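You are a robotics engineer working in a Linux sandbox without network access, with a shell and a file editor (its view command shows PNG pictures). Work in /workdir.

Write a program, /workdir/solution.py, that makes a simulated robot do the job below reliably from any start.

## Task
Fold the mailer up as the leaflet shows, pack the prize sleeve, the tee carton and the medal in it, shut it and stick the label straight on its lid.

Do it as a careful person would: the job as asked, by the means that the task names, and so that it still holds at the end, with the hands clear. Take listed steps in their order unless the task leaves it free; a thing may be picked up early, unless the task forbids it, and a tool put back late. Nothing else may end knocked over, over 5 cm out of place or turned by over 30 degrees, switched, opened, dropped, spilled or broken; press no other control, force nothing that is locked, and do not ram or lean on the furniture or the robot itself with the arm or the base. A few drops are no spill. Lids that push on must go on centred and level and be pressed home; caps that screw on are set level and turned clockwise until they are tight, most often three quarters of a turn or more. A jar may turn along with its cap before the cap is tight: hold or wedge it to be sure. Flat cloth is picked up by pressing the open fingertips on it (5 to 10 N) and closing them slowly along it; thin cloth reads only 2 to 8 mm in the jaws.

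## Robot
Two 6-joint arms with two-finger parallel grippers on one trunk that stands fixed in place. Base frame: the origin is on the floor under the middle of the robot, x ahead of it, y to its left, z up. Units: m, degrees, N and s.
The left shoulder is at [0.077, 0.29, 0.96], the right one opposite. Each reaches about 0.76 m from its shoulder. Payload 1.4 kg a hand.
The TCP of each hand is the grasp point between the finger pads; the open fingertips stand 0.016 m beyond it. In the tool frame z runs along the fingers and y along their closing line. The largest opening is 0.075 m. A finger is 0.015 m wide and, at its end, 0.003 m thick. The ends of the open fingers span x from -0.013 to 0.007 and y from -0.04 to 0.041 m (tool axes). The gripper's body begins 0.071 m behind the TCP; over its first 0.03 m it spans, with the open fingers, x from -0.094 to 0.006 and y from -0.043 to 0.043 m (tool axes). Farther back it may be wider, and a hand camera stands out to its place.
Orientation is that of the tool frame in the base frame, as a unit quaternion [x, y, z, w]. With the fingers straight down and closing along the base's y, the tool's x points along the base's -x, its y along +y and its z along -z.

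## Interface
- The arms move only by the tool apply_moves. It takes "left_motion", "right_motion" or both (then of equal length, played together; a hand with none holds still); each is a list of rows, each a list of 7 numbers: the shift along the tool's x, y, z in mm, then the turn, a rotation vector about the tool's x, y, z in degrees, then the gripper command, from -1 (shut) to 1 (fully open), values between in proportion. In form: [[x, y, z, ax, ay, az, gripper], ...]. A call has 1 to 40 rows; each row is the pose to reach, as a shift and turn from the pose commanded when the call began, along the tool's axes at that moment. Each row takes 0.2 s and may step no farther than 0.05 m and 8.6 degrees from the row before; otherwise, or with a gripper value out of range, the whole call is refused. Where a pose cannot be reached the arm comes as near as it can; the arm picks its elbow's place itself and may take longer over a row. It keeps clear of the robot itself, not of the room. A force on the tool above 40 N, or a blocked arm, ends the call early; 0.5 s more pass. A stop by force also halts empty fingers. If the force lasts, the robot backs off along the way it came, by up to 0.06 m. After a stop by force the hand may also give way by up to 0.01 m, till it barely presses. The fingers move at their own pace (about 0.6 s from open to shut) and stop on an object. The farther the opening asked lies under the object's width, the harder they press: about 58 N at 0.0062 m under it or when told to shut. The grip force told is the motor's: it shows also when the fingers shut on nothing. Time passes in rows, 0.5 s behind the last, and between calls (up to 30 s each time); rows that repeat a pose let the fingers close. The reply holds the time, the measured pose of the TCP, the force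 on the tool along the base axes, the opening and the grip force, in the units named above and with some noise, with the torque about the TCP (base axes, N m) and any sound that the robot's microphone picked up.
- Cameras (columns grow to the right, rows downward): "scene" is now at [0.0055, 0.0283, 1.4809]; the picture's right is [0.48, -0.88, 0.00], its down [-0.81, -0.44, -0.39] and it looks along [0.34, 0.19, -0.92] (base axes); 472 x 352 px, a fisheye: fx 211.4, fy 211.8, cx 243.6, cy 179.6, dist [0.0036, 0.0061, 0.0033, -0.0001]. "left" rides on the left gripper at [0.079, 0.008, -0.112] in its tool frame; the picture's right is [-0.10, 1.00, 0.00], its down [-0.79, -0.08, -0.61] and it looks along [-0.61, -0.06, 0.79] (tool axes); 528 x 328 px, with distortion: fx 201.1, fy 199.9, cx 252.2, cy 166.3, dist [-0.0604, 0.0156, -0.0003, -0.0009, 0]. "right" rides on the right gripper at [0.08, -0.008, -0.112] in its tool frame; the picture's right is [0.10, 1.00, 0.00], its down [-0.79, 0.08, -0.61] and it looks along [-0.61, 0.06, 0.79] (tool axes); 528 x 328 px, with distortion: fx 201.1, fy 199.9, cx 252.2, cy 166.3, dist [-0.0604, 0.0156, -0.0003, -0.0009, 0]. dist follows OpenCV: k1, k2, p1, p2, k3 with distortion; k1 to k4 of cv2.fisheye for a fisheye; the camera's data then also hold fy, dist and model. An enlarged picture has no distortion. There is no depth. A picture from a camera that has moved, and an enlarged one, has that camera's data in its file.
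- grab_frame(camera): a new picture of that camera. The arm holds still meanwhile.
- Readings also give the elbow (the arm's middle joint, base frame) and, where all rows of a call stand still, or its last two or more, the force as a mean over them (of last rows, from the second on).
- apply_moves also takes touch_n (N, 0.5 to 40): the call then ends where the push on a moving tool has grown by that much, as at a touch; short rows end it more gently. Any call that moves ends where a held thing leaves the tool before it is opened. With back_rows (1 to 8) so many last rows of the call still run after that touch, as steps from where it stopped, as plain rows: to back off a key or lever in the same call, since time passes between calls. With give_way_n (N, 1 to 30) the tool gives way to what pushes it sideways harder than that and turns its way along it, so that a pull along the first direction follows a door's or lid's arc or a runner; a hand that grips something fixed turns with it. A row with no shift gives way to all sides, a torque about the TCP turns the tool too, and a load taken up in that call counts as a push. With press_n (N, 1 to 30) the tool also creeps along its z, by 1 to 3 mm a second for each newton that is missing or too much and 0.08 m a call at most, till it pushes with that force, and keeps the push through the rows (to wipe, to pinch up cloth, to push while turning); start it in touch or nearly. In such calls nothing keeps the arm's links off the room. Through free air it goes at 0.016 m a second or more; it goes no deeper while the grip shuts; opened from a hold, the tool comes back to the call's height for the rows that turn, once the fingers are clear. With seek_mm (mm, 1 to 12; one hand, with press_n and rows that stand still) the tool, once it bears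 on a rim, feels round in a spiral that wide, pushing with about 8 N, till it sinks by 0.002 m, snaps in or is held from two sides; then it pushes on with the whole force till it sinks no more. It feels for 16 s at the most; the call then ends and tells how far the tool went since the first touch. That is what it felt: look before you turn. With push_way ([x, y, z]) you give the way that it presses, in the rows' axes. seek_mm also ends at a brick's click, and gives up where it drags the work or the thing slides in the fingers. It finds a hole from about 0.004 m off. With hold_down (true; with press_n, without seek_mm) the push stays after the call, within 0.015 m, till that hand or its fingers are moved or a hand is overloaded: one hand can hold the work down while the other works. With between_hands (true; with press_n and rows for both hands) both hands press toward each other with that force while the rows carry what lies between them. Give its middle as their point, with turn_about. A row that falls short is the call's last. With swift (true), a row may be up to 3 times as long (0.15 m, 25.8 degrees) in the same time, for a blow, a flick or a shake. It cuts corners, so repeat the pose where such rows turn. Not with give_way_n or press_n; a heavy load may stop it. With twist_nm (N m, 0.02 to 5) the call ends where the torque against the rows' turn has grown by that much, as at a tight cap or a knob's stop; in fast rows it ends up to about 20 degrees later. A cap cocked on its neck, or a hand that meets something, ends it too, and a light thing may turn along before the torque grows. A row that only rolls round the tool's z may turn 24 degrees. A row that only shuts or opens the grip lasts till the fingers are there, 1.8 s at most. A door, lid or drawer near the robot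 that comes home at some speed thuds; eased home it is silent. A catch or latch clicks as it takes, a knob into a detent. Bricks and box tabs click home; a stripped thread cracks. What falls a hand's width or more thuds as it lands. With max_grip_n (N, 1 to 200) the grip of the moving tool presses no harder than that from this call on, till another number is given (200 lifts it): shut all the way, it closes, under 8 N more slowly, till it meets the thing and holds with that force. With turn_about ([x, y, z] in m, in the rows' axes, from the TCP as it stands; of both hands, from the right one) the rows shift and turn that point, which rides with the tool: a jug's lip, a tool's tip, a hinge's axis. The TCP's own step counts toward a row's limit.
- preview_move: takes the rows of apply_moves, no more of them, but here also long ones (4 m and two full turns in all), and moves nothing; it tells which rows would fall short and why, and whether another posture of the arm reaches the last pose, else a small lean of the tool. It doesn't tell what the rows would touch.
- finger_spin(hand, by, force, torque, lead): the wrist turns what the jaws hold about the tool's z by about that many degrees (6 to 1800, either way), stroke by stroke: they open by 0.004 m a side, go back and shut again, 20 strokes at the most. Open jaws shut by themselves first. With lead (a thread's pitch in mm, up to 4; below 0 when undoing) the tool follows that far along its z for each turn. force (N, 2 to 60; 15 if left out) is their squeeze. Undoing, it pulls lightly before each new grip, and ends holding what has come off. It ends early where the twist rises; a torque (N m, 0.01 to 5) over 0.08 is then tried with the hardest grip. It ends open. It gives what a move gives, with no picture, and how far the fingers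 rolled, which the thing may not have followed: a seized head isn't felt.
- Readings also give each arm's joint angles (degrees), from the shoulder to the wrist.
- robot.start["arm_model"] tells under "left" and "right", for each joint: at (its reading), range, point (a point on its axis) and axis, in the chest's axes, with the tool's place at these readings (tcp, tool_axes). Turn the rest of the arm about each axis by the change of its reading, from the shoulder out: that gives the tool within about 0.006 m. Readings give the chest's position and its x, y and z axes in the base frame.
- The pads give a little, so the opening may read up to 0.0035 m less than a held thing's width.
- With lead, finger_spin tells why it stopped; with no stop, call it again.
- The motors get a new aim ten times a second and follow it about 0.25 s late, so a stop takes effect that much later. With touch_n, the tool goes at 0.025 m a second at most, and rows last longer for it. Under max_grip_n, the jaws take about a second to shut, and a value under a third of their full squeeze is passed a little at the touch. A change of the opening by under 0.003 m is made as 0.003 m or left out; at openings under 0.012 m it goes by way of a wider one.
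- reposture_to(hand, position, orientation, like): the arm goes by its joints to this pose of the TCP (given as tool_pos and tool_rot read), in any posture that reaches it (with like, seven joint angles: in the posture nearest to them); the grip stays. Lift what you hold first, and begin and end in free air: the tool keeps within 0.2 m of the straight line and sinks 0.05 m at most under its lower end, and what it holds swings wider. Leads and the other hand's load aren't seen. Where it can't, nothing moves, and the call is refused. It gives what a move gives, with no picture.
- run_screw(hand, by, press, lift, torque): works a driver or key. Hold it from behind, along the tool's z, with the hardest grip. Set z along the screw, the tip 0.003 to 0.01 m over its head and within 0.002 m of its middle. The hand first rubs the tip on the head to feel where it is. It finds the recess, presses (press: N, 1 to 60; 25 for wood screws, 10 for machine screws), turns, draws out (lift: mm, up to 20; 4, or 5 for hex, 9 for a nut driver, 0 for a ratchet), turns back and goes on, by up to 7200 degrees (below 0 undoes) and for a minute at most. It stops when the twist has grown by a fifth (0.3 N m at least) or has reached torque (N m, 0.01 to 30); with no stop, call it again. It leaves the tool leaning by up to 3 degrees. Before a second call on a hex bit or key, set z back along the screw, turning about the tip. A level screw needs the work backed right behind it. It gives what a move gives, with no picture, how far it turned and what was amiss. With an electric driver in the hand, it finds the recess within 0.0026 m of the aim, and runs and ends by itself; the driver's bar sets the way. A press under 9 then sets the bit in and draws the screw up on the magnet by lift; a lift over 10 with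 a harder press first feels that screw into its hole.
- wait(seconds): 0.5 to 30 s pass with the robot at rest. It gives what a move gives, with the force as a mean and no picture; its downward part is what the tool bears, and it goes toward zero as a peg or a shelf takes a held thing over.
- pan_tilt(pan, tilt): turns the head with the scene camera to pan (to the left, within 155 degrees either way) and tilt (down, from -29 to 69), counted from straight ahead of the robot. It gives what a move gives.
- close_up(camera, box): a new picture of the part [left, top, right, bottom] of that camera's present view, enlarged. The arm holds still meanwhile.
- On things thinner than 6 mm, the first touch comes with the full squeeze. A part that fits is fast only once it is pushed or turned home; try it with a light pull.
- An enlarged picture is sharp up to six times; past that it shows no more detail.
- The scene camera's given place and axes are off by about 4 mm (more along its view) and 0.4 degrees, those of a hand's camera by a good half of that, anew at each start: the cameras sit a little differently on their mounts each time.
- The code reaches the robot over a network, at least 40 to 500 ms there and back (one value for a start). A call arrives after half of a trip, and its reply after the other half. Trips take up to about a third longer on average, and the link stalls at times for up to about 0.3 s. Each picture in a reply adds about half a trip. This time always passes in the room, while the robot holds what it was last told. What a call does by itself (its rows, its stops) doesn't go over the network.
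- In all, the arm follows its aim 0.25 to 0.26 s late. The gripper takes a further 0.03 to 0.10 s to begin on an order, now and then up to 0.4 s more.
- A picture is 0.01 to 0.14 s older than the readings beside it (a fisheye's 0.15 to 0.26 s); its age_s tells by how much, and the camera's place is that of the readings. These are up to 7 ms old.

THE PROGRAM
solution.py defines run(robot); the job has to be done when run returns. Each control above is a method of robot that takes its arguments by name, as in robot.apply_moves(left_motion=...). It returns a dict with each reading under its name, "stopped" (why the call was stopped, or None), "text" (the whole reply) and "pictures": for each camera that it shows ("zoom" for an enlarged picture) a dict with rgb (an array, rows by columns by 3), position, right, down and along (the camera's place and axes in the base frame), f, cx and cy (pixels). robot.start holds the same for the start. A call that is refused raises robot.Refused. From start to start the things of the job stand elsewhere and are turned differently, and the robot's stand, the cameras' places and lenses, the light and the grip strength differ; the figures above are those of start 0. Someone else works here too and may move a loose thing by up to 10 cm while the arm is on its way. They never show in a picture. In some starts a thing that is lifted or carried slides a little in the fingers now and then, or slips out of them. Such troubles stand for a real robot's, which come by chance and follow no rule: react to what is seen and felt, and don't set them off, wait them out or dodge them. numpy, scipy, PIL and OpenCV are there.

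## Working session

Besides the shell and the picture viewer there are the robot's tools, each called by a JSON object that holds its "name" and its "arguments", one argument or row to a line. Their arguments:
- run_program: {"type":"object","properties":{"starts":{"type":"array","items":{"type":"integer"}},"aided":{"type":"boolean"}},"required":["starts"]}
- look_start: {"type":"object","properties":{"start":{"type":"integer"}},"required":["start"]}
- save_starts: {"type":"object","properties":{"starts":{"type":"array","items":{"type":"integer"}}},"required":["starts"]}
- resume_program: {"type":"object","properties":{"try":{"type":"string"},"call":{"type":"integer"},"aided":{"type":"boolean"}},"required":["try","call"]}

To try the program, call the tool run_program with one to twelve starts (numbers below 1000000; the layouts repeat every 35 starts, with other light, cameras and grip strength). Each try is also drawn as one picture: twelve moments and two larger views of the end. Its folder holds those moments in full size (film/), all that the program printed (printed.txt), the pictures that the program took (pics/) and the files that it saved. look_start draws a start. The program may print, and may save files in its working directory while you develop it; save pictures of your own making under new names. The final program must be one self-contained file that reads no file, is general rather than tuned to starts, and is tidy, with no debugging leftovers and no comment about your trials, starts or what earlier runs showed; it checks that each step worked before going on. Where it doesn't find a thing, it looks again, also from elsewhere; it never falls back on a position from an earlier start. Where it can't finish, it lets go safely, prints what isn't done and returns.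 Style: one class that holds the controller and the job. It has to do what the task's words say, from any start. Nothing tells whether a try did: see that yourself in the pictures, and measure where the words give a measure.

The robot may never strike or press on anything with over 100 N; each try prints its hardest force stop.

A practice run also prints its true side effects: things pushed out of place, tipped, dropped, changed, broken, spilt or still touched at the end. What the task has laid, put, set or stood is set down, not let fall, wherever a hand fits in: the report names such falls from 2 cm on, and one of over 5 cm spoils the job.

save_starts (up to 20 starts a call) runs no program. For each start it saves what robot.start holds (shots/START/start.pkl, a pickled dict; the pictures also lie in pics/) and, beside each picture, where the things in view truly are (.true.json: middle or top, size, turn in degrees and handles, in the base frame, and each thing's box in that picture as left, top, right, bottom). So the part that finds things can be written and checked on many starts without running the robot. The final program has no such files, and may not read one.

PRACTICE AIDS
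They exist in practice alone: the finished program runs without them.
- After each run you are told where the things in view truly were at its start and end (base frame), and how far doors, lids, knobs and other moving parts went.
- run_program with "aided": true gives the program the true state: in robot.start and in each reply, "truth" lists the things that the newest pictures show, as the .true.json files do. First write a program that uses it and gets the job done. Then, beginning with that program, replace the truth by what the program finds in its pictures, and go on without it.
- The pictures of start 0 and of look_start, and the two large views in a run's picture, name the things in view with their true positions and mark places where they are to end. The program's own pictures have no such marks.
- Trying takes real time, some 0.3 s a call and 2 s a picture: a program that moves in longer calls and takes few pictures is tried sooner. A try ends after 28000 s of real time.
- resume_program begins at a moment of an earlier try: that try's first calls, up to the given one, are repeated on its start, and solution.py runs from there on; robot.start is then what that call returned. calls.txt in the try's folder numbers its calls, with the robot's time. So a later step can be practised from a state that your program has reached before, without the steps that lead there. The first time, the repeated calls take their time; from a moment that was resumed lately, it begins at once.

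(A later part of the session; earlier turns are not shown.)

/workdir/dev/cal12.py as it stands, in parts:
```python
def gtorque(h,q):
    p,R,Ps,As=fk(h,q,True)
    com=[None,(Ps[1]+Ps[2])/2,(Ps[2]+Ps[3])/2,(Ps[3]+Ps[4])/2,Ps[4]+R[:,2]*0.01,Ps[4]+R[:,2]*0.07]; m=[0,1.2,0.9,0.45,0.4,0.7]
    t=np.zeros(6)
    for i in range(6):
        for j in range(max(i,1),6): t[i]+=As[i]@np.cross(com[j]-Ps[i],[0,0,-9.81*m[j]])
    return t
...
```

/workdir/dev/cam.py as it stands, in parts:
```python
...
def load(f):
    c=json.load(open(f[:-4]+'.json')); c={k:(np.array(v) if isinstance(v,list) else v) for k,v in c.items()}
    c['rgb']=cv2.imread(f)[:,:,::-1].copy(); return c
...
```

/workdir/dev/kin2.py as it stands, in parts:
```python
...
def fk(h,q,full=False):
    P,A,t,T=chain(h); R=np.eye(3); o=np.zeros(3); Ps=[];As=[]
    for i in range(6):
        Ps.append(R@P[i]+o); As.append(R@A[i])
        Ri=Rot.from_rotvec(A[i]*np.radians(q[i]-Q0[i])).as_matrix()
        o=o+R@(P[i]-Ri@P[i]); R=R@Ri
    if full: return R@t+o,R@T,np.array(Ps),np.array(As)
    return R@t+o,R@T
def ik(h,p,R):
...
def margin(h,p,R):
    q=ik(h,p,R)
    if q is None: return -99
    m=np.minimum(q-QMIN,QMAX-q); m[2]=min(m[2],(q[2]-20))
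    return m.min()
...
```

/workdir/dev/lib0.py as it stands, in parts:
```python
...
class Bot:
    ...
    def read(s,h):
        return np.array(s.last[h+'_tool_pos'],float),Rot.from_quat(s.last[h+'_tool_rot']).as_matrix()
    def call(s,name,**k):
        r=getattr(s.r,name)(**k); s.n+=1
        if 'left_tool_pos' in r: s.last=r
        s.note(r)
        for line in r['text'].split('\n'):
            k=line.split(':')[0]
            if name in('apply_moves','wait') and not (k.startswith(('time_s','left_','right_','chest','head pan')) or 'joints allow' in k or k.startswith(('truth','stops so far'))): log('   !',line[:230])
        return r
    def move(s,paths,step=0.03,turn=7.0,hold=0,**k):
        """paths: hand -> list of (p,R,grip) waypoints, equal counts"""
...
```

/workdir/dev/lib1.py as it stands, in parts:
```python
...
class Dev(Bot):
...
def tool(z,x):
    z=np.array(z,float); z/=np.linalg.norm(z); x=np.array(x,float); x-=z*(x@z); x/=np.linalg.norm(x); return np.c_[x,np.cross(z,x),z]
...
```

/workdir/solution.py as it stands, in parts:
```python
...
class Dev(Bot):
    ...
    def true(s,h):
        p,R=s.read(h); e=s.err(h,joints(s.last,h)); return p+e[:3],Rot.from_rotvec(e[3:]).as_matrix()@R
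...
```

```bash
cd /workdir; cat dev/kin2.py; cat dev/cal12.py; cat dev/e15.py; cat dev/pnp.py
```

```text
QMIN=np.array([-148,-88,2,-88,2,-118.]); QMAX=np.array([173,118,175,88,178,118.])
def chain(h):
    s=1 if h=='left' else -1
    P=np.array([[.06,.3*s,.96],[.08,.3*s,.96],[.08,.3*s,1.224],[.325,.3*s,1.284],[.399,.3*s,1.284],[.399,.3*s,1.284]])
    A=np.array([[0,0,-s],[0,1,0],[0,1,0],[0,1,0],[0,0,s],[-s,0,0.]])
    return P,A,np.array([.5653,.3*s,1.24]),np.array([[0,0,1.],[0,1,0],[-1,0,0]])
Q0=np.array([0,0,90,0,90,0.])
def fk(h,q,full=False):
    P,A,t,T=chain(h); R=np.eye(3); o=np.zeros(3); Ps=[];As=[]
    for i in range(6):
        Ps.append(R@P[i]+o); As.append(R@A[i])
        Ri=Rot.from_rotvec(A[i]*np.radians(q[i]-Q0[i])).as_matrix()
        o=o+R@(P[i]-Ri@P[i]); R=R@Ri
    if full: return R@t+o,R@T,np.array(Ps),np.array(As)
    return R@t+o,R@T
def ik(h,p,R):
    s=1 if h=='left' else -1
    W=np.asarray(p)-0.044*R[:,0]-0.1663*R[:,2]-[.06,.3*s,.96]
    a=np.arctan2(W[1],W[0]); Rz=rot('z',np.degrees(a)); L=Rz.T@R; z=L[:,2]
    yaw=np.arcsin(np.clip(z[1],-1,1)); pitch=np.arctan2(-z[2],z[0])
    u=np.hypot(W[0],W[1])-0.02-0.074*np.cos(pitch); v=W[2]+0.074*np.sin(pitch)
    l1,l2=0.264,np.hypot(.245,.06); d=np.hypot(u,v); c=(d*d-l1*l1-l2*l2)/(2*l1*l2)
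    if abs(c)>1: return None
    e=np.arccos(c); q2=np.arctan2(u,v)-np.arctan2(l2*np.sin(e),l1+l2*np.cos(e)); q4=e+np.arctan2(.06,.245)
    q5=pitch-q2-(q4-np.pi/2)
    M=(rot('y',np.degrees(pitch))@rot('z',np.degrees(yaw))).T@L
    roll=np.arctan2(M[2,1],M[1,1])
    q=np.degrees([-s*a,q2,q4,q5,np.pi/2+s*yaw,-s*roll]); q[3]=(q[3]+180)%360-180
    return q
def margin(h,p,R):
    q=ik(h,p,R)
    if q is None: return -99
    m=np.minimum(q-QMIN,QMAX-q); m[2]=min(m[2],(q[2]-20))
    return m.min()
def joints(r,h):
    q=r[h+'_joint angles']; return np.array([q[0],q[1],*q[3:]])
def gtorque(h,q):
    p,R,Ps,As=fk(h,q,True)
    com=[None,(Ps[1]+Ps[2])/2,(Ps[2]+Ps[3])/2,(Ps[3]+Ps[4])/2,Ps[4]+R[:,2]*0.01,Ps[4]+R[:,2]*0.07]; m=[0,1.2,0.9,0.45,0.4,0.7]
    t=np.zeros(6)
    for i in range(6):
        for j in range(max(i,1),6): t[i]+=As[i]@np.cross(com[j]-Ps[i],[0,0,-9.81*m[j]])
    return t
def basis(h,q,names):
    p,R,Ps,As=fk(h,q,True); J=np.vstack([np.cross(As,p-Ps).T,As.T]); cols=[];pri=[]
    if 'off' in names:
        cols+=list(J.T); pri+=[np.radians(2)]*6
    if 'sag' in names:
        t=gtorque(h,q)
        for i,sg in zip((1,2,3,4),(.001,.002,.02,.02)): cols.append(J[:,i]*t[i]); pri.append(sg)
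    if 'play' in names:
        t=gtorque(h,q)
        for i in (3,4): cols.append(J[:,i]*np.tanh(t[i]/0.05)); pri.append(0.005)
    if 'base' in names:
        for a in np.eye(3): cols.append(np.r_[a,0,0,0]); pri.append(.003)
        for a in np.eye(3)[:2]: cols.append(np.r_[np.cross(a,p-Ps[1]),a]); pri.append(.005)
    if 'len' in names:
        for i in (1,2): d=Ps[i+1]-Ps[i]; cols.append(np.r_[d/np.linalg.norm(d),0,0,0]); pri.append(.002)
    if 'gain' in names:
        for i in range(6): cols.append(J[:,i]*np.radians(q[i]-[30,40,80,50,80,0][i])); pri.append(.01)
    if 'cam' in names:
        cp=p+R@[.08,0,-.112]
        for a in R.T: cols.append(np.r_[a,0,0,0]); pri.append(.003)
        for a in R.T: cols.append(np.r_[np.cross(a,p-cp),a]); pri.append(.005)
    return np.array(cols).T,np.array(pri)
WCAL={'left': [0.01134133806787936, 0.01076245052563916, -0.007935061008142813, -0.021468285724781266, 0.012410802683368872, 0.01908278670516701, -5.351554908353691e-05, 0.0024117804218543202, 0.0004128598138133607, 0.010737683652652577, -0.0017182363103674279, 0.0032809403456624305, -0.0020916734212379317, -0.006200102409983441, -0.0065969335388803545], 'right': [-0.02225533236565147, -0.01318823912588013, -0.002605963891810048, 0.002102257757205479, -0.04693547569382868, -0.020698257731085447, 0.0013330909927283894, 0.002397015615513514, 0.011599141194399247, 0.020345425849677523, -0.002979156575106571, 0.0013310076505784981, -0.0037887923631813574, -0.0014137366113667962, -0.020006121204754767]}
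def ang(b,h,n):
    b.frame(h); T={t['name']:t for t in b.last['truth']}; return T.get('mailer '+n,{}).get('now')
def run(robot):
    b=Dev(robot); h='left'
    b.call('pan_tilt',pan=0,tilt=60)
    b.go('right',(0.25,-0.42,1.0)); b.go('left',(0.3,0.3,0.95))
    RL=tool((0.15,0.1,-1),(-0.6,-1,0))
    b.mv({'left':[((-30,30,120),RL,0,TIP),((-30,30,12),RL,0,TIP),((-30,30,-15),RL,0,TIP),((-70,60,-15),RL,0,TIP),((-66,56,-8),RL,0,TIP),((-66,56,40),RL,1,TIP)]},hold=2,step=0.01)
    b.frame('left'); b.box()
    out=np.array([0,-1.,0]); cam=(-1,0,0); dz=-30; lev=-1.6
    Rf=lambda a: tool(out*sd(a)-UP*cd(a),cam)
    sg=1 if Rf(0)[:,1]@out>0 else -1
    A=lambda w:(0,-sg*w/2,16); B=lambda w:(0,sg*w/2,16)
    for rnd,(top,w,ya) in enumerate(((18,63,-37),(28,50,-37),(28,25,-30),(28,14,-32))):
        a0=np.array([-55,ya,0.])
        b.mv({h:[(a0+UP*70,Rf(lev),75,A(75)),(a0+UP*15,Rf(lev),75,A(75))]},hold=1)
        b.mv({h:[(a0+UP*dz,Rf(lev),75,A(75))]},hold=2,step=0.012,turn=1,max_grip_n=200)
        if rnd==0:
            a0=a0+out*(75-w)/2
            b.mv({h:[(a0+UP*dz,Rf(lev),w,A(w))]},hold=1,step=0.002)
        b.mv({h:[(a0+UP*dz,Rf(top),w,A(w))]},turn=2)
        seq=[]
        for T in (0,3,10,30):
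            if T: b.call('wait',seconds=T)
            held=ang(b,h,'front wall')
            if rnd or T==30:
                b.mv({h:[(a0+UP*dz,Rf(lev if rnd else top),75,A(75))]},hold=2,turn=5); seq.append((T,held,ang(b,h,'front wall')))
                if T<30: b.mv({h:[(a0+UP*dz,Rf(top),w,A(w))]},turn=4)
            else: seq.append((T,held))
        b.mv({h:[(a0+UP*80+out*10,Rf(lev),75,A(75))]},hold=1); seq.append(ang(b,h,'front wall')); b.box()
        log(rnd,seq)
    b.call('wait',seconds=30); log(ang(b,h,'front wall'))
import sys; sys.path.insert(0,'dev')
from cam import *
exec(open('dev/lib0.py').read()); exec(open('dev/kin2.py').read())
from scipy.optimize import least_squares
HALF=[(10.5,-106),(80,-106),(80,-104),(99.5,-102.5),(124,-88),(124,-55.5),None,(126,-50.3),(140.3,-50.3),(140.3,-46.3),(201,-43.3),(201,-10),None,(201,10),(201,43.3),(140.3,46.3),(140.3,50.3),(126,50.3),None,(124,55.5),(124,88),(99.5,102.5),(88,103.4),None,(90,115),(103,126),(119,148),(119,177),(72,194),(72,200.6),(66.5,200.6),(66.5,228),(64.5,238),(59.5,245),(52,250),(43,251.5),(0,251.5)]
def outline(st=5.):
    P=[];N=[]
    for a,b in zip(HALF,HALF[1:]):
        if a is None or b is None: continue
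        a,b=np.array(a),np.array(b); L=np.linalg.norm(b-a)
        if L<8: continue
        t=(b-a)/L; n=max(1,int(round((L-4)/st)))
        for u in (np.arange(n)+.5)/n*(L-4)+2:
            for s in (1,-1): P.append((a+t*u)*[s,1]); N.append(np.array([t[1],-t[0]])*[s,1])
    return np.c_[np.array(P)/1000,np.zeros(len(P))],np.c_[N,np.zeros(len(P))]
OP,ON=outline()
def green(rgb):
    f=cv2.GaussianBlur(rgb.astype(np.float32),(0,0),0.6); return (f[...,1]-f[...,0])/(f[...,1]+f[...,0]+8)
def samp(im,u): return cv2.remap(im,u[...,0].astype(np.float32),u[...,1].astype(np.float32),cv2.INTER_LINEAR,borderValue=np.nan)
def moved(c,x):
    c=dict(c); R=Rot.from_rotvec(x[:3]).as_matrix()
    for k in('right','down','along'): c[k]=R@c[k]
    c['position']=c['position']+x[3:6]; return c
def edges(c,G,P,N,rng):
    u=proj(c,P); n=proj(c,P+N*1e-3)-u; T=np.cross([0,0,1],N); t=proj(c,P+T*1e-3)-u; t/=np.linalg.norm(t,axis=1,keepdims=True)
    n-=t*(n*t).sum(1,keepdims=True); n/=np.linalg.norm(n,axis=1,keepdims=True)
    o=np.arange(-rng-4,rng+4.01,0.5); S=samp(G,u[:,None]+n[:,None]*o[None,:,None])
    ins=(S[:,:-16]+S[:,2:-14]+S[:,4:-12])/3; out=(S[:,12:-4]+S[:,14:-2]+S[:,16:])/3
    d=S[:,6:-10]-S[:,10:-6]; d=np.where((ins>0.04)&(out<-0.045),d,0); d=np.nan_to_num(d)
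    oo=o[8:-8]; k=np.argmax(d*np.exp(-0.5*(oo/(rng))**2),1); i=np.arange(len(P)); ok=(d[i,k]>0.05)&((P-c['position'])@c['along']>0.02)
    w=np.where(np.abs(oo[None]-oo[k][:,None])<=1.6,np.maximum(d-0.4*d[i,k][:,None],0),0); off=(w*oo).sum(1)/(w.sum(1)+1e-9)
    return ok,u+n*off[:,None],n
def pnp(c,P,N):
    G=green(c['rgb']); x=np.zeros(6)
    best=-1
    for a in np.arange(-8,8.1,1):
      for b in np.arange(-8,8.1,1):
        for r in (-5,-2.5,0,2.5,5):
            y=np.r_[np.radians(a*c['right']+b*c['down']+r*c['along']),0,0,0]; cc=moved(c,y)
            ii=samp(G,proj(cc,P-N*0.006)[None])[0]; oo=samp(G,proj(cc,P+N*0.006)[None])[0]
            sc=((ii>0.04)&(oo<-0.045)).sum()
            if sc>best: best,x=sc,y
    for rng in (10,6,4,3,2,2):
        ok,q,n=edges(moved(c,x),G,P,N,rng)
        f=lambda y:np.r_[((proj(moved(c,y),P[ok])-q[ok])*n[ok]).sum(1),y[3:]/0.03]
        r=least_squares(f,x,loss='cauchy',f_scale=max(0.4,rng/5)); x=r.x
    res=r.fun[:-3]
    return x,ok,q,n,res
if __name__=='__main__':
  np.set_printoptions(precision=2,suppress=True,linewidth=200)
  for s in (12,14,18):
    log,T=pickle.load(open(f'runs/007_start{s}/calib.pkl','rb')); m=T['mailer']; R=rot('z',m['yaw']); O=np.array([*m['centre'][:2],0.7427])
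    P=OP@R.T+O; N=ON@R.T; out=[]; ims=[]
    for h,c,r,cmd in log:
        x,ok,q,n,res=pnp(c,P,N); out.append((h,c,r,cmd,x,ok,q,n))
        if h!='scene':
            p=np.array(r[h+'_tool_pos']); Rr=Rot.from_quat(r[h+'_tool_rot']).as_matrix(); dR=Rot.from_rotvec(x[:3]).as_matrix()
            pt=c['position']+x[3:]+dR@(p-c['position'])
            if s==12: print(h,ok.sum(),f'{np.median(abs(res)):.2f}','rot(tool)',np.degrees(Rr.T@x[:3]),'tcp err',(pt-p)*1000,'lag',(p-cmd[0])*1000)
        else: print(h,ok.sum(),np.median(abs(res)),np.degrees(x[:3]),x[3:]*1000)
        im=c['rgb'][:,:,::-1].copy()
        for u,k in zip(proj(moved(c,x),P),ok):
            if abs(u).max()<1e4: cv2.circle(im,(int(u[0]+.5),int(u[1]+.5)),1,(0,0,255) if k else (255,0,0),-1)
        ims.append(im)
    pickle.dump((out,T),open(f'dev/pnp{s}.pkl','wb'))
    if s==12: cv2.imwrite('t.png',np.vstack([np.hstack(ims[i:i+3]) for i in (1,4,17)]))
```

View /workdir/start0/pics/000_scene.png

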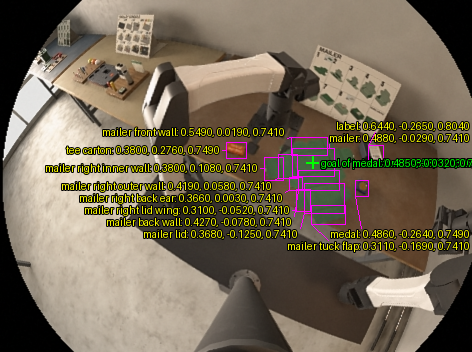

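```bash
cd /workdir; ls pics | head -30; ls runs/004_start1 runs/004_start1/pics runs/002_start1 runs/002_start1/pics | head -80; ls runs/017_start12; cat dev/mont.py dev/cam.py
```

```text
runs/002_start1:
pics

runs/002_start1/pics:
000_left.json
000_left.png
000_right.json
000_right.png
000_scene.json
000_scene.png

runs/004_start1:
calls.txt
film
film.png
pics
printed.txt
solution.py

runs/004_start1/pics:
000_left.json
000_left.png
000_right.json
000_right.png
000_scene.json
000_scene.png
002_scene.json
002_scene.png
003_zoom.json
003_zoom.png
004_zoom.json
004_zoom.png
005_zoom.json
005_zoom.png
006_zoom.json
006_zoom.png
007_zoom.json
007_zoom.png
008_zoom.json
008_zoom.png
009_zoom.json
009_zoom.png
010_zoom.json
010_zoom.png
calls.txt
film
film.png
log.txt
pics
printed.txt
solution.py
v_007_1closed.png
v_009_1a15.png
v_011_1a30.png
v_013_1a45.png
v_015_1open.png
v_017_1off.png
v_022_2closed.png
v_024_2a15.png
v_026_2a30.png
v_028_2a45.png
v_030_2open.png
v_032_2off.png
v_037_3closed.png
v_039_3a15.png
v_041_3a30.png
v_043_3a45.png
v_045_3a60.png
v_047_3open.png
v_049_3off.png
v_051_end.png
import sys,cv2,glob,numpy as np,os
# usage: mont.py out cols size files...
out,cols,size=sys.argv[1],int(sys.argv[2]),int(sys.argv[3]); fs=sys.argv[4:]
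ims=[]
for f in fs:
    im=cv2.imread(f); k=size/im.shape[1]; im=cv2.resize(im,None,fx=k,fy=k,interpolation=cv2.INTER_AREA if k<1 else cv2.INTER_CUBIC)
    cv2.putText(im,os.path.basename(f)[:-4],(3,14),0,0.5,(0,255,255),1); ims.append(im)
rows=[]
for i in range(0,len(ims),cols):
    g=ims[i:i+cols]; H=max(x.shape[0] for x in g)
    g=[np.pad(x,((0,H-x.shape[0]),(0,size-x.shape[1]),(0,0))) for x in g]
    while len(g)<cols: g.append(g[0]*0)
    rows.append(np.hstack(g))
cv2.imwrite(out,np.vstack(rows))
import numpy as np, json, cv2
def load(f):
    c=json.load(open(f[:-4]+'.json')); c={k:(np.array(v) if isinstance(v,list) else v) for k,v in c.items()}
    c['rgb']=cv2.imread(f)[:,:,::-1].copy(); return c
def proj(c,P):
    d=np.asarray(P)-c['position']; x,y,z=d@c['right'],d@c['down'],d@c['along']
    if c.get('model')=='fisheye':
        r=np.hypot(x,y)+1e-12; th=np.arctan2(r,z); k=c['dist']; t=th*(1+k[0]*th**2+k[1]*th**4+k[2]*th**6+k[3]*th**8); x,y=t*x/r,t*y/r
    else:
        x,y=x/z,y/z
        if 'dist' in c:
            k=c['dist']; r2=x*x+y*y; f=1+k[0]*r2+k[1]*r2*r2
            x,y=x*f+2*k[2]*x*y+k[3]*(r2+2*x*x),y*f+k[2]*(r2+2*y*y)+2*k[3]*x*y
    return np.stack([c['cx']+c['f']*x,c['cy']+c.get('fy',c['f'])*y],-1)
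def ortho(c,O,ex,ey,xr,yr,res):
    xs=np.arange(xr[0],xr[1],res); ys=np.arange(yr[1],yr[0],-res)
    X,Y=np.meshgrid(xs,ys); P=O+X[...,None]*ex/1000+Y[...,None]*ey/1000
    u=proj(c,P).astype(np.float32)
    return cv2.remap(c['rgb'],u[...,0],u[...,1],cv2.INTER_CUBIC)
def grid(im,xr,yr,res,st=10):
    im=im.copy(); ov=im.copy()
    for x in range(int(np.ceil(xr[0]/st))*st,int(xr[1]),st):
        u=int(round((x-xr[0])/res)); cv2.line(ov,(u,0),(u,im.shape[0]),(255,255,255) if x%50 else (255,0,0),1)
    for y in range(int(np.ceil(yr[0]/st))*st,int(yr[1]),st):
        v=int(round((yr[1]-y)/res)); cv2.line(ov,(0,v),(im.shape[1],v),(255,255,255) if y%50 else (255,0,0),1)
    im=cv2.addWeighted(im,0.75,ov,0.25,0)
    for x in range(int(np.ceil(xr[0]/st))*st,int(xr[1]),st*2): cv2.putText(im,str(x),(int((x-xr[0])/res)-8,12),0,0.38,(255,255,0),1)
    for y in range(int(np.ceil(yr[0]/st))*st,int(yr[1]),st*2): cv2.putText(im,str(y),(0,int((yr[1]-y)/res)+4),0,0.38,(255,255,0),1)
    return im
```

```bash
cd /workdir; python3 dev/mont.py t.png 4 400 runs/004_start1/pics/00[3-9]_zoom.png runs/004_start1/pics/010_zoom.png; cat runs/004_start1/solution.py | tail -20; python3 -c "
import json
d=json.load(open('shots/12/pics/000_scene.true.json'))
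for t in d['things']: print(t)
"; sed -n 1,200p runs/026_start12/printed.txt | head; cat runs/026_start12/log.txt
```

```text
import numpy as np, pickle
def run(robot):
    r=robot.pan_tilt(pan=-5,tilt=45)
    print(r['text'])
    r=robot.grab_frame(camera='scene')
    p=r['pictures']['scene']
    print(r['text'])
    out=[]
    for box in ([160,60,330,180],[170,70,250,130],[240,70,320,130],[170,110,250,170],[240,110,320,170],[170,170,370,310],[210,190,290,250],[280,190,360,250]):
        r=robot.close_up(camera='scene',box=box)
        print(r['text'])
        print({k:(v if k!='rgb' else v.shape) for k,v in r['pictures']['zoom'].items()})
{'name': 'mailer', 'centre': [0.384, 0.056, 0.741], 'size': [0.166, 0.098, 0.003], 'yaw': -91.0, 'tilt': 0, 'foot_top_z': [0.74, 0.743], 'box': [194, 275, 240, 303]}
{'name': 'prize sleeve', 'centre': [0.609, 0.286, 0.761], 'size': [0.088, 0.043, 0.043], 'yaw': -170.0, 'tilt': 0, 'foot_top_z': [0.74, 0.783], 'box': [160, 231, 173, 254]}
{'name': 'mailer inside', 'top': [0.388, 0.056, 0.743], 'size': [0.122, 0.071], 'yaw': -91.0}
{'name': 'tee carton', 'centre': [0.455, 0.383, 0.749], 'size': [0.076, 0.04, 0.018], 'yaw': 111.0, 'tilt': 0, 'foot_top_z': [0.74, 0.758], 'box': [132, 262, 153, 282]}
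{'name': 'medal', 'centre': [0.355, -0.209, 0.749], 'size': [0.05, 0.05, 0.018], 'yaw': -172.0, 'tilt': 0, 'foot_top_z': [0.74, 0.758], 'box': [279, 281, 296, 297]}
{'name': 'label', 'centre': [0.602, -0.17, 0.804], 'size': [0.056, 0.072, 0.0], 'yaw': -97.0, 'tilt': 0, 'foot_top_z': [0.804, 0.805]}
{'name': 'mailer right front ear', 'centre': [0.307, -0.044, 0.741], 'handles': [[0.311, -0.06, 0.741]], 'moves': 'turns', 'axis': [-1.0, 0.01, 0.0], 'pivot': [0.305, -0.023, 0.741], 'now': -0.0, 'shut_open': [90.0, 0.0], 'box': [239, 299, 253, 313]}
{'name': 'mailer right outer wall', 'centre': [0.383, -0.056, 0.741], 'moves': 'turns', 'axis': [-1.0, 0.01, 0.0], 'pivot': [0.383, -0.027, 0.741], 'now': -0.0, 'shut_open': [90.0, 0.0], 'box': [239, 277, 257, 300]}
{'name': 'mailer right wall top', 'centre': [0.383, -0.088, 0.741], 'moves': 'turns', 'axis': [-1.0, 0.01, 0.0], 'pivot': [0.383, -0.084, 0.741], 'now': -0.0, 'shut_open': [90.0, 0.0]}
{'name': 'mailer front wall', 'centre': [0.307, 0.057, 0.741], 'moves': 'turns', 'axis': [0.01, 1.0, 0.0], 'pivot': [0.335, 0.056, 0.741], 'now': 0.0, 'shut_open': [90.0, 0.0], 'box': [194, 298, 240, 317]}
{'name': 'mailer right inner wall', 'centre': [0.382, -0.119, 0.741], 'handles': [[0.382, -0.139, 0.741]], 'moves': 'turns', 'axis': [-1.0, 0.01, 0.0], 'pivot': [0.383, -0.091, 0.741], 'now': -0.0, 'shut_open': [90.0, 0.0], 'box': [256, 287, 272, 298]}
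{'name': 'mailer right back ear', 'centre': [0.459, -0.046, 0.741], 'handles': [[0.455, -0.062, 0.741]], 'moves': 'turns', 'axis': [-1.0, 0.01, 0.0], 'pivot': [0.461, -0.025, 0.741], 'now': 0.0, 'shut_open': [90.0, 0.0]}
{'name': 'mailer left front ear', 'centre': [0.309, 0.158, 0.741], 'handles': [[0.313, 0.174, 0.741]], 'moves': 'turns', 'axis': [1.0, -0.01, 0.0], 'pivot': [0.307, 0.137, 0.741], 'now': -0.0, 'shut_open': [90.0, 0.0], 'box': [183, 301, 198, 315]}
{'name': 'mailer back wall', 'centre': [0.462, 0.055, 0.741], 'moves': 'turns', 'axis': [-0.01, -1.0, 0.0], 'pivot': [0.433, 0.055, 0.741], 'now': -0.0, 'shut_open': [90.0, 0.0], 'box': [197, 265, 229, 280]}
{'name': 'mailer left outer wall', 'centre': [0.385, 0.168, 0.741], 'moves': 'turns', 'axis': [1.0, -0.01, 0.0], 'pivot': [0.385, 0.139, 0.741], 'now': -0.0, 'shut_open': [90.0, 0.0], 'box': [178, 277, 199, 302]}
{'name': 'mailer right lid wing', 'centre': [0.537, -0.038, 0.741], 'handles': [[0.546, -0.058, 0.741]], 'moves': 'turns', 'axis': [-1.0, 0.01, 0.0], 'pivot': [0.535, -0.018, 0.741], 'now': 0.0, 'shut_open': [90.0, 0.0], 'box': [234, 250, 242, 256]}
   ! stopped in row 4 (left hand): the force on the tool passed its limit at 40 N (the readings are from after the stop); the commanded pose is now the measured one
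0 [(0, 21.7), (3, 22.2), (10, 22.2), (30, 22.0, 8.0), 8.0]
   ! stopped in row 4 (left hand): the force on the tool passed its limit at 40 N (the readings are from after the stop); the commanded pose is now the measured one
1 [(0, 8.0, 8.0), (3, 8.0, 8.0), (10, 8.0, 8.0), (30, 8.0, 8.0), 8.0]
2 [(0, 51.7, 12.7), (3, 12.4, 12.4), (10, 12.2, 12.1), (30, 11.9, 11.9), 16.9]
   ! stopped in row 4 (left hand): the force on the tool passed its limit at 40 N (the readings are from after the stop); the commanded pose is now the measured one
3 [(0, 68.8, 18.3), (3, 17.9, 17.9), (10, 17.7, 17.7), (30, 17.5, 17.4), 23.9]
23.9
```

View /workdir/t.png

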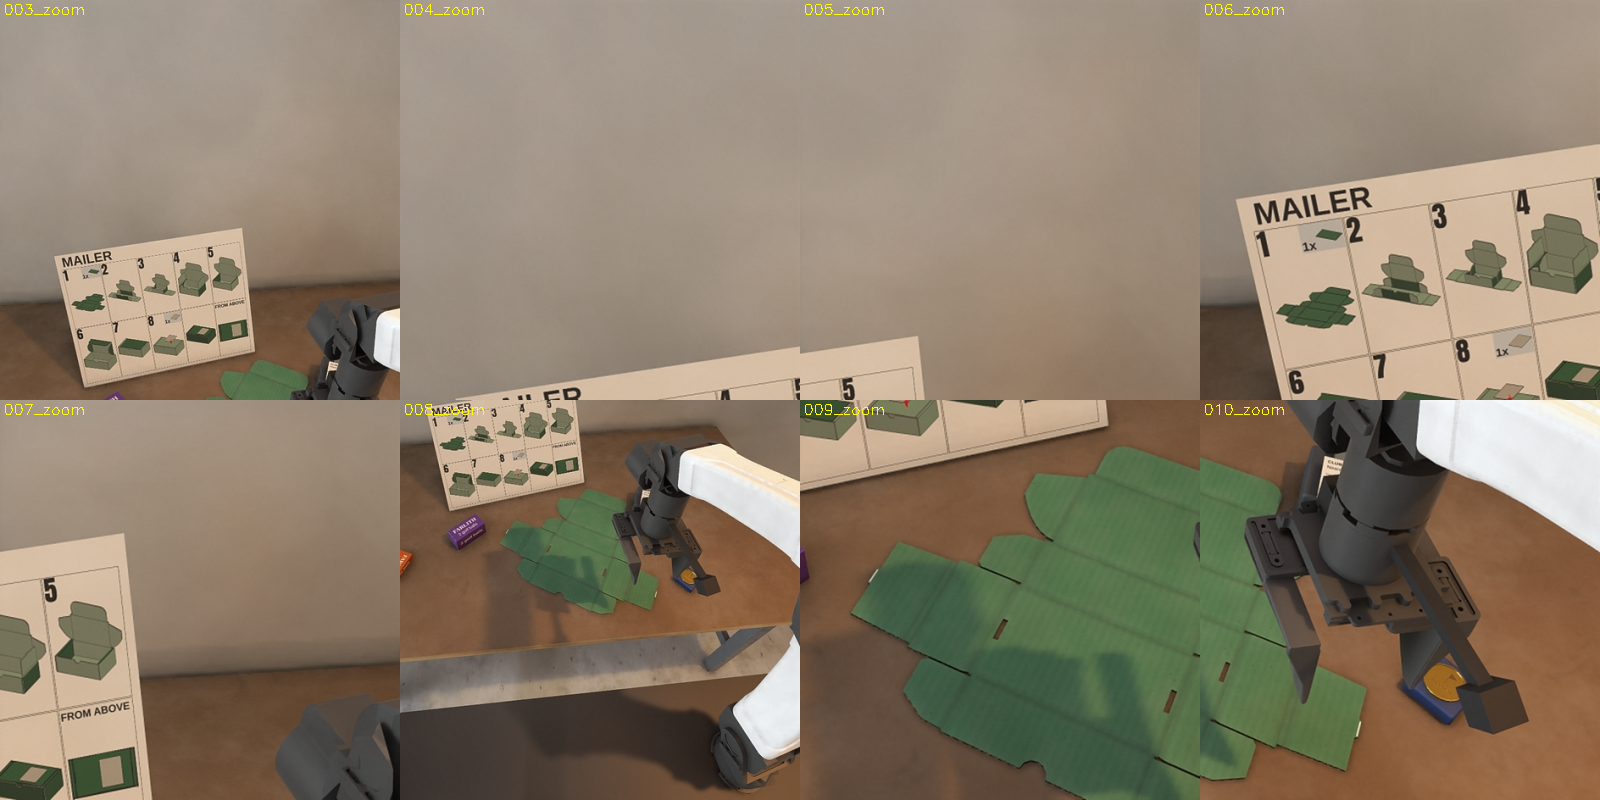

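```bash
cd /workdir; cat > dev/lagfit.py <<'E'
import os; os.chdir('/tmp')
exec(open('/workdir/dev/lib0.py').read()); exec(open('/workdir/dev/kin2.py').read())
np.set_printoptions(precision=2,suppress=True,linewidth=200)
for s in (12,14,18):
    L,T=pickle.load(open(f'/workdir/runs/007_start{s}/calib.pkl','rb'))
    for hh in('left','right'):
        prev=None; rows=[]
        for h,c,r,cmd in L:
            if h!=hh: continue
            p=np.array(r[h+'_tool_pos']); R=Rot.from_quat(r[h+'_tool_rot']).as_matrix()
            q=ik(h,p,R); qc=ik(h,*cmd)
            if prev is not None and qc is not None:
                rows.append((q-qc,qc-prev,gtorque(h,q)))
                if s==12 and h=='left': print('dq',q-qc,'mv',qc-prev,'g',gtorque(h,q)[1:5])
            prev=q
        D,M,G=map(np.array,zip(*rows)); out=[]
        for j in range(6):
            ok=abs(M[:,j])>1.5
            A=np.c_[np.sign(M[ok,j]),np.ones(ok.sum())]; w=np.linalg.lstsq(A,D[ok,j],rcond=None)[0]
            out.append(f'f{w[0]:.2f} c{w[1]:.2f} e{np.std(A@w-D[ok,j]):.2f}')
        print(s,hh,len(rows),' | '.join(out))
E
python3 dev/lagfit.py
```

```text
Traceback (most recent call last):
  File "/workdir/dev/lagfit.py", line 13, in <module>
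    rows.append((q-qc,qc-prev,gtorque(h,q)))
                              ^^^^^^^
NameError: name 'gtorque' is not defined
```

```bash
cd /workdir; sed -i "s#^np.set_printoptions(precision=2#exec(open('/workdir/dev/cal12.py').read())\nnp.set_printoptions(precision=2#" dev/lagfit.py; python3 dev/lagfit.py
```

```text
dq [ 0.29 -0.76  1.21 -0.38  0.28 -0.51] mv [ -8.86  43.99 -84.05  52.79   0.22  57.01] g [11.68  5.02  0.09 -0.17]
dq [ 0.3   0.25  0.19  0.02  0.59 -0.15] mv [ -4.97   1.75   4.97  -0.5  -39.52  26.22] g [11.67  4.86 -0.08  0.18]
dq [ -0.3   29.53 -60.66  59.01 -27.87  84.91] mv [   0.84  -21.39   41.33  -48.02   36.59 -102.15] g [12.11  4.81 -0.08  0.1 ]
dq [ 17.23   6.31 -18.42  -4.52 -28.7   93.28] mv [-12.27 -38.75  73.24 -37.21   5.9    5.38] g [9.76 5.21 0.39 0.28]
dq [ 17.28 -15.32  26.94 -27.72 -17.89  96.43] mv [ -26.77    1.96   -3.68   14.71   20.27 -153.83] g [7.95 5.01 0.47 0.26]
dq [ 31.08 -16.34  20.77 -20.82   3.36 101.8 ] mv [-23.46  10.06  -5.04   2.33   9.44 -44.49] g [6.97 4.86 0.69 0.15]
dq [ 22.65  -6.29   2.34 -14.44 -34.36  90.55] mv [ -24.28   12.25  -27.     49.5    13.18 -153.57] g [7.98 5.09 0.29 0.33]
dq [  4.56   5.71 -10.93 -23.16   0.61  83.6 ] mv [ -7.13  17.61 -14.37  -4.15   9.93 -30.76] g [11.34  5.78  0.94  0.19]
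dq [  7.71  28.8  -60.75  38.35 -25.9   71.31] mv [  -2.67  -19.39   29.23   19.24   35.07 -106.32] g [11.43  5.02  0.15  0.18]
dq [  0.98  -4.84  14.2  -14.99 -17.67  69.86] mv [ -14.64    0.2     5.99   -9.97    8.23 -138.67] g [11.31  5.3   0.37  0.25]
Traceback (most recent call last):
  File "/workdir/dev/lagfit.py", line 14, in <module>
    rows.append((q-qc,qc-prev,gtorque(h,q)))
                 ~^~~
TypeError: unsupported operand type(s) for -: 'NoneType' and 'float'
```

```bash
cd /workdir; cat > dev/e16.py <<'E'
def run(robot):
    b=Dev(robot); rng=np.random.default_rng(1); L=[]
    for k in range(6):
        P={};
        for h,s in(('left',1),('right',-1)):
            while True:
                p=np.array([rng.uniform(.33,.52),s*rng.uniform(.14,.22),rng.uniform(.86,.92)])
                R=tool((rng.uniform(-.1,.7),-s*rng.uniform(0,.8),-1),(-1,s*rng.uniform(-.3,2),0))
                if margin(h,p,R)>12: break
            P[h]=(p,R)
        b.move({h:[(*P[h],-1)] for h in P},hold=1); L.append(({h:b.cmd[h] for h in P},{h:b.read(h) for h in P}))
        for i in range(9):
            d=rng.normal(size=3); d*=rng.choice([.003,.008,.02])/np.linalg.norm(d)
            if i in(2,6):
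                b.call('wait',seconds=1.5)
            else: b.move({h:[(b.cmd[h][0]+d,b.cmd[h][1]@Rot.from_rotvec(rng.normal(size=3)*.02).as_matrix(),-1)] for h in P},step=0.01)
            L.append(({h:b.cmd[h] for h in P},{h:b.read(h) for h in P}))
    pickle.dump(L,open('lag.pkl','wb'))
E
dev/mk e16
```

```text
(no output)
```

{"name": "run_program", "arguments": {
  "starts": [12,14],
  "aided": true
}}

```text
start 12: the program ran to its end; ended at 81 s after 60 calls; force stops 0; side effects: none; picture: runs/027_start12/film.png
truly, at the start (base frame, m): mailer middle [0.384, 0.056, 0.741], turned -91.0 degrees; prize sleeve middle [0.609, 0.286, 0.761], turned -170.0 degrees; mailer inside top [0.388, 0.056, 0.743], turned -91.0 degrees; tee carton middle [0.455, 0.383, 0.749], turned 111.0 degrees; medal middle [0.355, -0.209, 0.749], turned -172.0 degrees; label middle [0.602, -0.17, 0.804], turned -97.0 degrees; mailer right front ear middle [0.307, -0.044, 0.741], turned to -0.0 degrees (shut 90.0, open 0.0); mailer right outer wall middle [0.383, -0.056, 0.741], turned to -0.0 degrees (shut 90.0, open 0.0); mailer right wall top middle [0.383, -0.088, 0.741], turned to -0.0 degrees (shut 90.0, open 0.0); mailer front wall middle [0.307, 0.057, 0.741], turned to 0.0 degrees (shut 90.0, open 0.0); mailer right inner wall middle [0.382, -0.119, 0.741], turned to -0.0 degrees (shut 90.0, open 0.0); mailer right back ear middle [0.459, -0.046, 0.741], turned to 0.0 degrees (shut 90.0, open 0.0); mailer left front ear middle [0.309, 0.158, 0.741], turned to -0.0 degrees (shut 90.0, open 0.0); mailer back wall middle [0.462, 0.055, 0.741], turned to -0.0 degrees (shut 90.0, open 0.0); mailer left outer wall middle [0.385, 0.168, 0.741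], turned to -0.0 degrees (shut 90.0, open 0.0); mailer right lid wing middle [0.537, -0.038, 0.741], turned to 0.0 degrees (shut 90.0, open 0.0)
truly, at the end (base frame, m): mailer middle [0.384, 0.056, 0.741], turned -91.0 degrees; prize sleeve middle [0.609, 0.286, 0.761], turned -170.0 degrees; mailer inside top [0.388, 0.056, 0.743], turned -91.0 degrees; tee carton middle [0.455, 0.383, 0.749], turned 111.0 degrees; medal middle [0.355, -0.209, 0.749], turned -172.0 degrees; label middle [0.602, -0.17, 0.804], turned -97.0 degrees; mailer left outer wall middle [0.385, 0.168, 0.741], turned to -0.0 degrees (shut 90.0, open 0.0); mailer left back ear middle [0.461, 0.156, 0.741], turned to 0.0 degrees (shut 90.0, open 0.0); mailer left wall top middle [0.386, 0.2, 0.741], turned to -0.0 degrees (shut 90.0, open 0.0); mailer left inner wall middle [0.386, 0.231, 0.741], turned to -0.0 degrees (shut 90.0, open 0.0); mailer left front ear middle [0.309, 0.158, 0.741], turned to -0.0 degrees (shut 90.0, open 0.0); mailer back wall middle [0.462, 0.055, 0.741], turned to -0.0 degrees (shut 90.0, open 0.0); mailer right inner wall middle [0.382, -0.119, 0.741], turned to -0.0 degrees (shut 90.0, open 0.0); mailer left lid wing middle [0.538, 0.147, 0.741], turned to 0.0 degrees (shut 90.0, open 0.0); mailer front wall middle [0.307, 0.057, 0.741], turned to 0.0 degrees (shut 90.0, open 0.0); mailer right wall top middle [0.383, -0.088, 0.741], turned to -0.0 degrees (shut 90.0, open 0.0)
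truly, parts that move: mailer right front ear turns from 90 (shut) to 0 (open) degrees: -0 at the start, -0 to -0 on the way, -0 at the end; mailer right outer wall turns from 90 (shut) to 0 (open) degrees: -0 at the start, -0 to -0 on the way, -0 at the end; mailer right wall top turns from 90 (shut) to 0 (open) degrees: -0 at the start, -0 to -0 on the way, -0 at the end; mailer front wall turns from 90 (shut) to 0 (open) degrees: 0 at the start, 0 to 0 on the way, 0 at the end; mailer right inner wall turns from 90 (shut) to 0 (open) degrees: -0 at the start, -0 to -0 on the way, -0 at the end; mailer right back ear turns from 90 (shut) to 0 (open) degrees: 0 at the start, 0 to 0 on the way, 0 at the end; mailer left front ear turns from 90 (shut) to 0 (open) degrees: -0 at the start, -0 to -0 on the way, -0 at the end; mailer back wall turns from 90 (shut) to 0 (open) degrees: -0 at the start, -0 to -0 on the way, -0 at the end

start 14: the program ran to its end; ended at 93 s after 60 calls; force stops 0; side effects: none; picture: runs/027_start14/film.png
truly, at the start (base frame, m): mailer middle [0.388, -0.002, 0.741], turned -107.0 degrees; prize sleeve middle [0.557, 0.274, 0.761], turned -150.0 degrees; mailer inside top [0.392, -0.003, 0.743], turned -107.0 degrees; tee carton middle [0.427, 0.38, 0.749], turned -124.0 degrees; medal middle [0.475, -0.376, 0.749], turned 171.0 degrees; label middle [0.57, -0.22, 0.804], turned -88.0 degrees; mailer left front ear middle [0.344, 0.117, 0.741], turned to -0.0 degrees (shut 90.0, open 0.0); mailer left wall top middle [0.429, 0.135, 0.741], turned to -0.0 degrees (shut 90.0, open 0.0); mailer left outer wall middle [0.42, 0.105, 0.741], turned to -0.0 degrees (shut 90.0, open 0.0); mailer left inner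 wall middle [0.438, 0.165, 0.741], turned to -0.0 degrees (shut 90.0, open 0.0); mailer front wall middle [0.314, 0.02, 0.741], turned to 0.0 degrees (shut 90.0, open 0.0); mailer left back ear middle [0.49, 0.073, 0.741], turned to 0.0 degrees (shut 90.0, open 0.0); mailer right inner wall middle [0.337, -0.17, 0.741], turned to -0.0 degrees (shut 90.0, open 0.0); mailer right wall top middle [0.346, -0.14, 0.741], turned to -0.0 degrees (shut 90.0, open 0.0); mailer right outer wall middle [0.355, -0.109, 0.741], turned to -0.0 degrees (shut 90.0, open 0.0); mailer right front ear middle [0.286, -0.077, 0.741], turned to -0.0 degrees (shut 90.0, open 0.0)
truly, at the end (base frame, m): mailer middle [0.388, -0.002, 0.741], turned -107.0 degrees; prize sleeve middle [0.557, 0.274, 0.761], turned -150.0 degrees; mailer inside top [0.392, -0.003, 0.743], turned -107.0 degrees; tee carton middle [0.427, 0.38, 0.749], turned -124.0 degrees; medal middle [0.475, -0.376, 0.749], turned 171.0 degrees; label middle [0.57, -0.22, 0.804], turned -88.0 degrees; mailer left wall top middle [0.429, 0.135, 0.741], turned to -0.0 degrees (shut 90.0, open 0.0); mailer left outer wall middle [0.42, 0.105, 0.741], turned to -0.0 degrees (shut 90.0, open 0.0); mailer left inner wall middle [0.438, 0.165, 0.741], turned to -0.0 degrees (shut 90.0, open 0.0); mailer left front ear middle [0.344, 0.117, 0.741], turned to -0.0 degrees (shut 90.0, open 0.0); mailer right back ear middle [0.431, -0.121, 0.741], turned to 0.0 degrees (shut 90.0, open 0.0); mailer left back ear middle [0.49, 0.073, 0.741], turned to 0.0 degrees (shut 90.0, open 0.0); mailer right lid wing middle [0.508, -0.135, 0.741], turned to 0.0 degrees (shut 90.0, open 0.0); mailer right wall top middle [0.346, -0.14, 0.741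], turned to -0.0 degrees (shut 90.0, open 0.0); mailer right inner wall middle [0.337, -0.17, 0.741], turned to -0.0 degrees (shut 90.0, open 0.0); mailer right outer wall middle [0.355, -0.109, 0.741], turned to -0.0 degrees (shut 90.0, open 0.0)
truly, parts that move: mailer left front ear turns from 90 (shut) to 0 (open) degrees: -0 at the start, -0 to -0 on the way, -0 at the end; mailer left wall top turns from 90 (shut) to 0 (open) degrees: -0 at the start, -0 to -0 on the way, -0 at the end; mailer left outer wall turns from 90 (shut) to 0 (open) degrees: -0 at the start, -0 to -0 on the way, -0 at the end; mailer left inner wall turns from 90 (shut) to 0 (open) degrees: -0 at the start, -0 to -0 on the way, -0 at the end; mailer front wall turns from 90 (shut) to 0 (open) degrees: 0 at the start, 0 to 0 on the way, 0 at the end; mailer left back ear turns from 90 (shut) to 0 (open) degrees: 0 at the start, 0 to 0 on the way, 0 at the end; mailer right inner wall turns from 90 (shut) to 0 (open) degrees: -0 at the start, -0 to -0 on the way, -0 at the end; mailer right wall top turns from 90 (shut) to 0 (open) degrees: -0 at the start, -0 to -0 on the way, -0 at the end
```

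```bash
cd /workdir; cat > dev/lagfit.py <<'E'
import os; os.chdir('/tmp')
for f in('lib0','kin2','cal12'): exec(open(f'/workdir/dev/{f}.py').read())
from scipy.optimize import least_squares
np.set_printoptions(precision=2,suppress=True,linewidth=200)
for s in (12,14):
    L=pickle.load(open(f'/workdir/runs/027_start{s}/lag.pkl','rb'))
    for h in('left','right'):
        C=np.array([ik(h,*c[h]) for c,r in L]); Q=np.array([ik(h,*r[h]) for c,r in L]); G=np.array([gtorque(h,q) for q in Q])
        if s==12 and h=='left':
            for i in range(1,21): print('mv',C[i]-C[i-1],'dq',Q[i]-C[i],'dp',(L[i][1][h][0]-L[i][0][h][0])*1000)
        out=[]; Qp=Q.copy()
        for j in range(6):
            def pred(x):
                c=C[1:,j]+x[1]+x[2]*G[1:,j]; f=abs(x[0]+x[3]*abs(G[1:,j]))
                return np.clip(Q[:-1,j],c-f,c+f)
            r=least_squares(lambda x:np.r_[pred(x)-Q[1:,j],x[2:]*.3],[0.3,0,0,0]); Qp[1:,j]=pred(r.x)
            out.append(f'{r.x} e{np.std(r.fun):.2f}')
        e=np.array([fk(h,a)[0]-fk(h,b)[0] for a,b in zip(Qp,Q)])*1000; e0=np.array([r[h][0]-c[h][0] for c,r in L])*1000
        print(s,h,' | '.join(out),'\n   rms',e.std(0),'raw',e0.mean(0),e0.std(0))
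E
python3 dev/lagfit.py
```

```text
mv [-0.   -0.39  1.   -0.91 -0.17  0.91] dq [-0.27 -0.24  0.22 -0.03 -0.28 -0.59] dp [-0.38  1.51  0.37]
mv [ 0.38  0.98  1.22 -3.17  2.18  0.85] dq [-0.23 -0.39  0.02  0.17 -0.42 -0.49] dp [0.15 0.67 2.01]
mv [0. 0. 0. 0. 0. 0.] dq [-0.2  -0.41  0.17 -0.06 -0.32 -0.23] dp [0.05 0.57 1.71]
mv [ 0.4   4.26 -0.42 -3.67  0.1   1.72] dq [ 0.18 -0.43  0.45  0.19  0.35 -0.11] dp [-2.72  0.63  0.04]
mv [-0.37 -0.06 -0.76  2.02 -0.53 -0.72] dq [ 0.2  -0.31  0.51 -0.34  0.29  0.13] dp [-1.53 -0.2  -0.12]
mv [-0.02 -0.49  0.85 -1.73 -0.45  0.41] dq [ 0.2   0.22 -0.36  0.42  0.21  0.06] dp [ 0.08 -0.86 -0.27]
mv [0. 0. 0. 0. 0. 0.] dq [ 0.2   0.22 -0.36  0.42  0.21  0.06] dp [ 0.08 -0.86 -0.27]
mv [ 0.23  0.84 -1.5   0.77 -1.3   1.11] dq [ 0.05 -0.44  0.77 -0.38  0.34 -0.24] dp [-2.34  1.43 -0.58]
mv [-0.11  0.32 -0.64  0.8  -0.85  1.74] dq [ 0.16 -0.23  0.25 -0.12  0.52 -0.37] dp [-0.46  0.85  0.34]
mv [12.17 -9.63 -1.47 21.57  8.9   8.43] dq [-0.08  0.23  0.43 -0.46 -0.11 -0.3 ] dp [-0.76  0.79 -2.9 ]
mv [-0.13 -1.23  2.09 -0.87 -1.05 -0.88] dq [-0.02  0.34 -0.18 -0.03  0.24  0.08] dp [ 0.96  0.33 -0.75]
mv [-0.2  -0.74  0.87 -0.33 -0.28 -1.17] dq [ 0.12  0.41 -0.28  0.15  0.2   0.4 ] dp [ 0.22 -0.54 -0.91]
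mv [0. 0. 0. 0. 0. 0.] dq [ 0.13  0.39 -0.26  0.15  0.2   0.4 ] dp [ 0.12 -0.54 -0.91]
mv [-1.87  0.09  0.54 -1.28 -3.88 -0.25] dq [ 0.18  0.22 -0.19  0.34  0.29  0.03] dp [-0.58  0.05 -0.55]
mv [-1.1  -0.8   1.96 -1.27 -0.83 -0.02] dq [ 0.29  0.34 -0.31  0.39  0.33  0.1 ] dp [-0.48 -0.59 -0.65]
mv [ 0.44  0.02 -0.72  1.25  0.35  0.85] dq [-0.06  0.33  0.35 -0.49  0.06 -0.33] dp [-0.31  0.94 -2.89]
mv [0. 0. 0. 0. 0. 0.] dq [-0.    0.36  0.32 -0.39 -0.04 -0.25] dp [-0.81  0.44 -2.99]
mv [ 4.06 -0.99  2.4  -1.39  3.11  6.11] dq [-0.28  0.48 -0.32  0.31 -0.25 -0.15] dp [ 0.34  0.83 -1.17]
mv [-0.3   1.06 -2.26  3.5  -0.76 -0.48] dq [ 0.05 -0.36  0.28 -0.04  0.12  0.18] dp [-0.91  0.42  0.46]
mv [-23.07  18.37 -14.05  -0.3  -35.84   1.15] dq [ 0.01 -0.39  0.47 -0.17  0.16 -0.39] dp [-1.38  0.7  -0.1 ]
12 left [0.17 0.02 0.   0.  ] e0.09 | [ 0.36 -0.01 -0.01 -0.  ] e0.10 | [ 0.84  0.22 -0.02 -0.11] e0.17 | [ 0.13  0.05 -0.11  0.19] e0.17 | [ 0.27 -0.03  0.33 -0.3 ] e0.15 | [ 0.25 -0.05  0.    0.  ] e0.13 
   rms [0.73 0.59 0.73] raw [-0.73  0.11 -0.5 ] [0.83 0.86 1.61]
12 right [0.12 0.03 0.   0.  ] e0.08 | [ 0.13  0.09 -0.01  0.03] e0.12 | [ 0.67  2.65 -0.52 -0.05] e0.23 | [ 0.25 -0.17  0.25  0.2 ] e0.22 | [0.23 0.03 0.24 0.16] e0.14 | [0.19 0.02 0.   0.  ] e0.13 
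   rms [0.8  0.53 0.79] raw [-0.28 -0.07 -0.51] [0.87 0.75 1.56]
14 left [ 0.2 -0.   0.   0. ] e0.14 | [ 0.19 -0.25  0.04  0.03] e0.17 | [ 0.89  0.07 -0.02 -0.11] e0.20 | [ 0.32 -0.35  0.76 -0.13] e0.24 | [ 0.33 -0.04  0.15 -0.08] e0.14 | [0.27 0.13 0.   0.  ] e0.18 
   rms [0.76 0.81 1.02] raw [-0.17 -0.04 -0.22] [1.07 1.17 1.68]
14 right [0.15 0.04 0.   0.  ] e0.13 | [ 0.28 -0.01  0.02  0.01] e0.18 | [-2.14  1.83 -0.4   0.48] e0.28 | [ 0.09  0.08 -0.24  0.23] e0.25 | [ 0.27 -0.02 -0.09  0.12] e0.17 | [0.15 0.04 0.   0.  ] e0.17 
   rms [1.13 0.73 1.15] raw [ 0.24  0.26 -0.5 ] [1.17 0.8  1.75]
```

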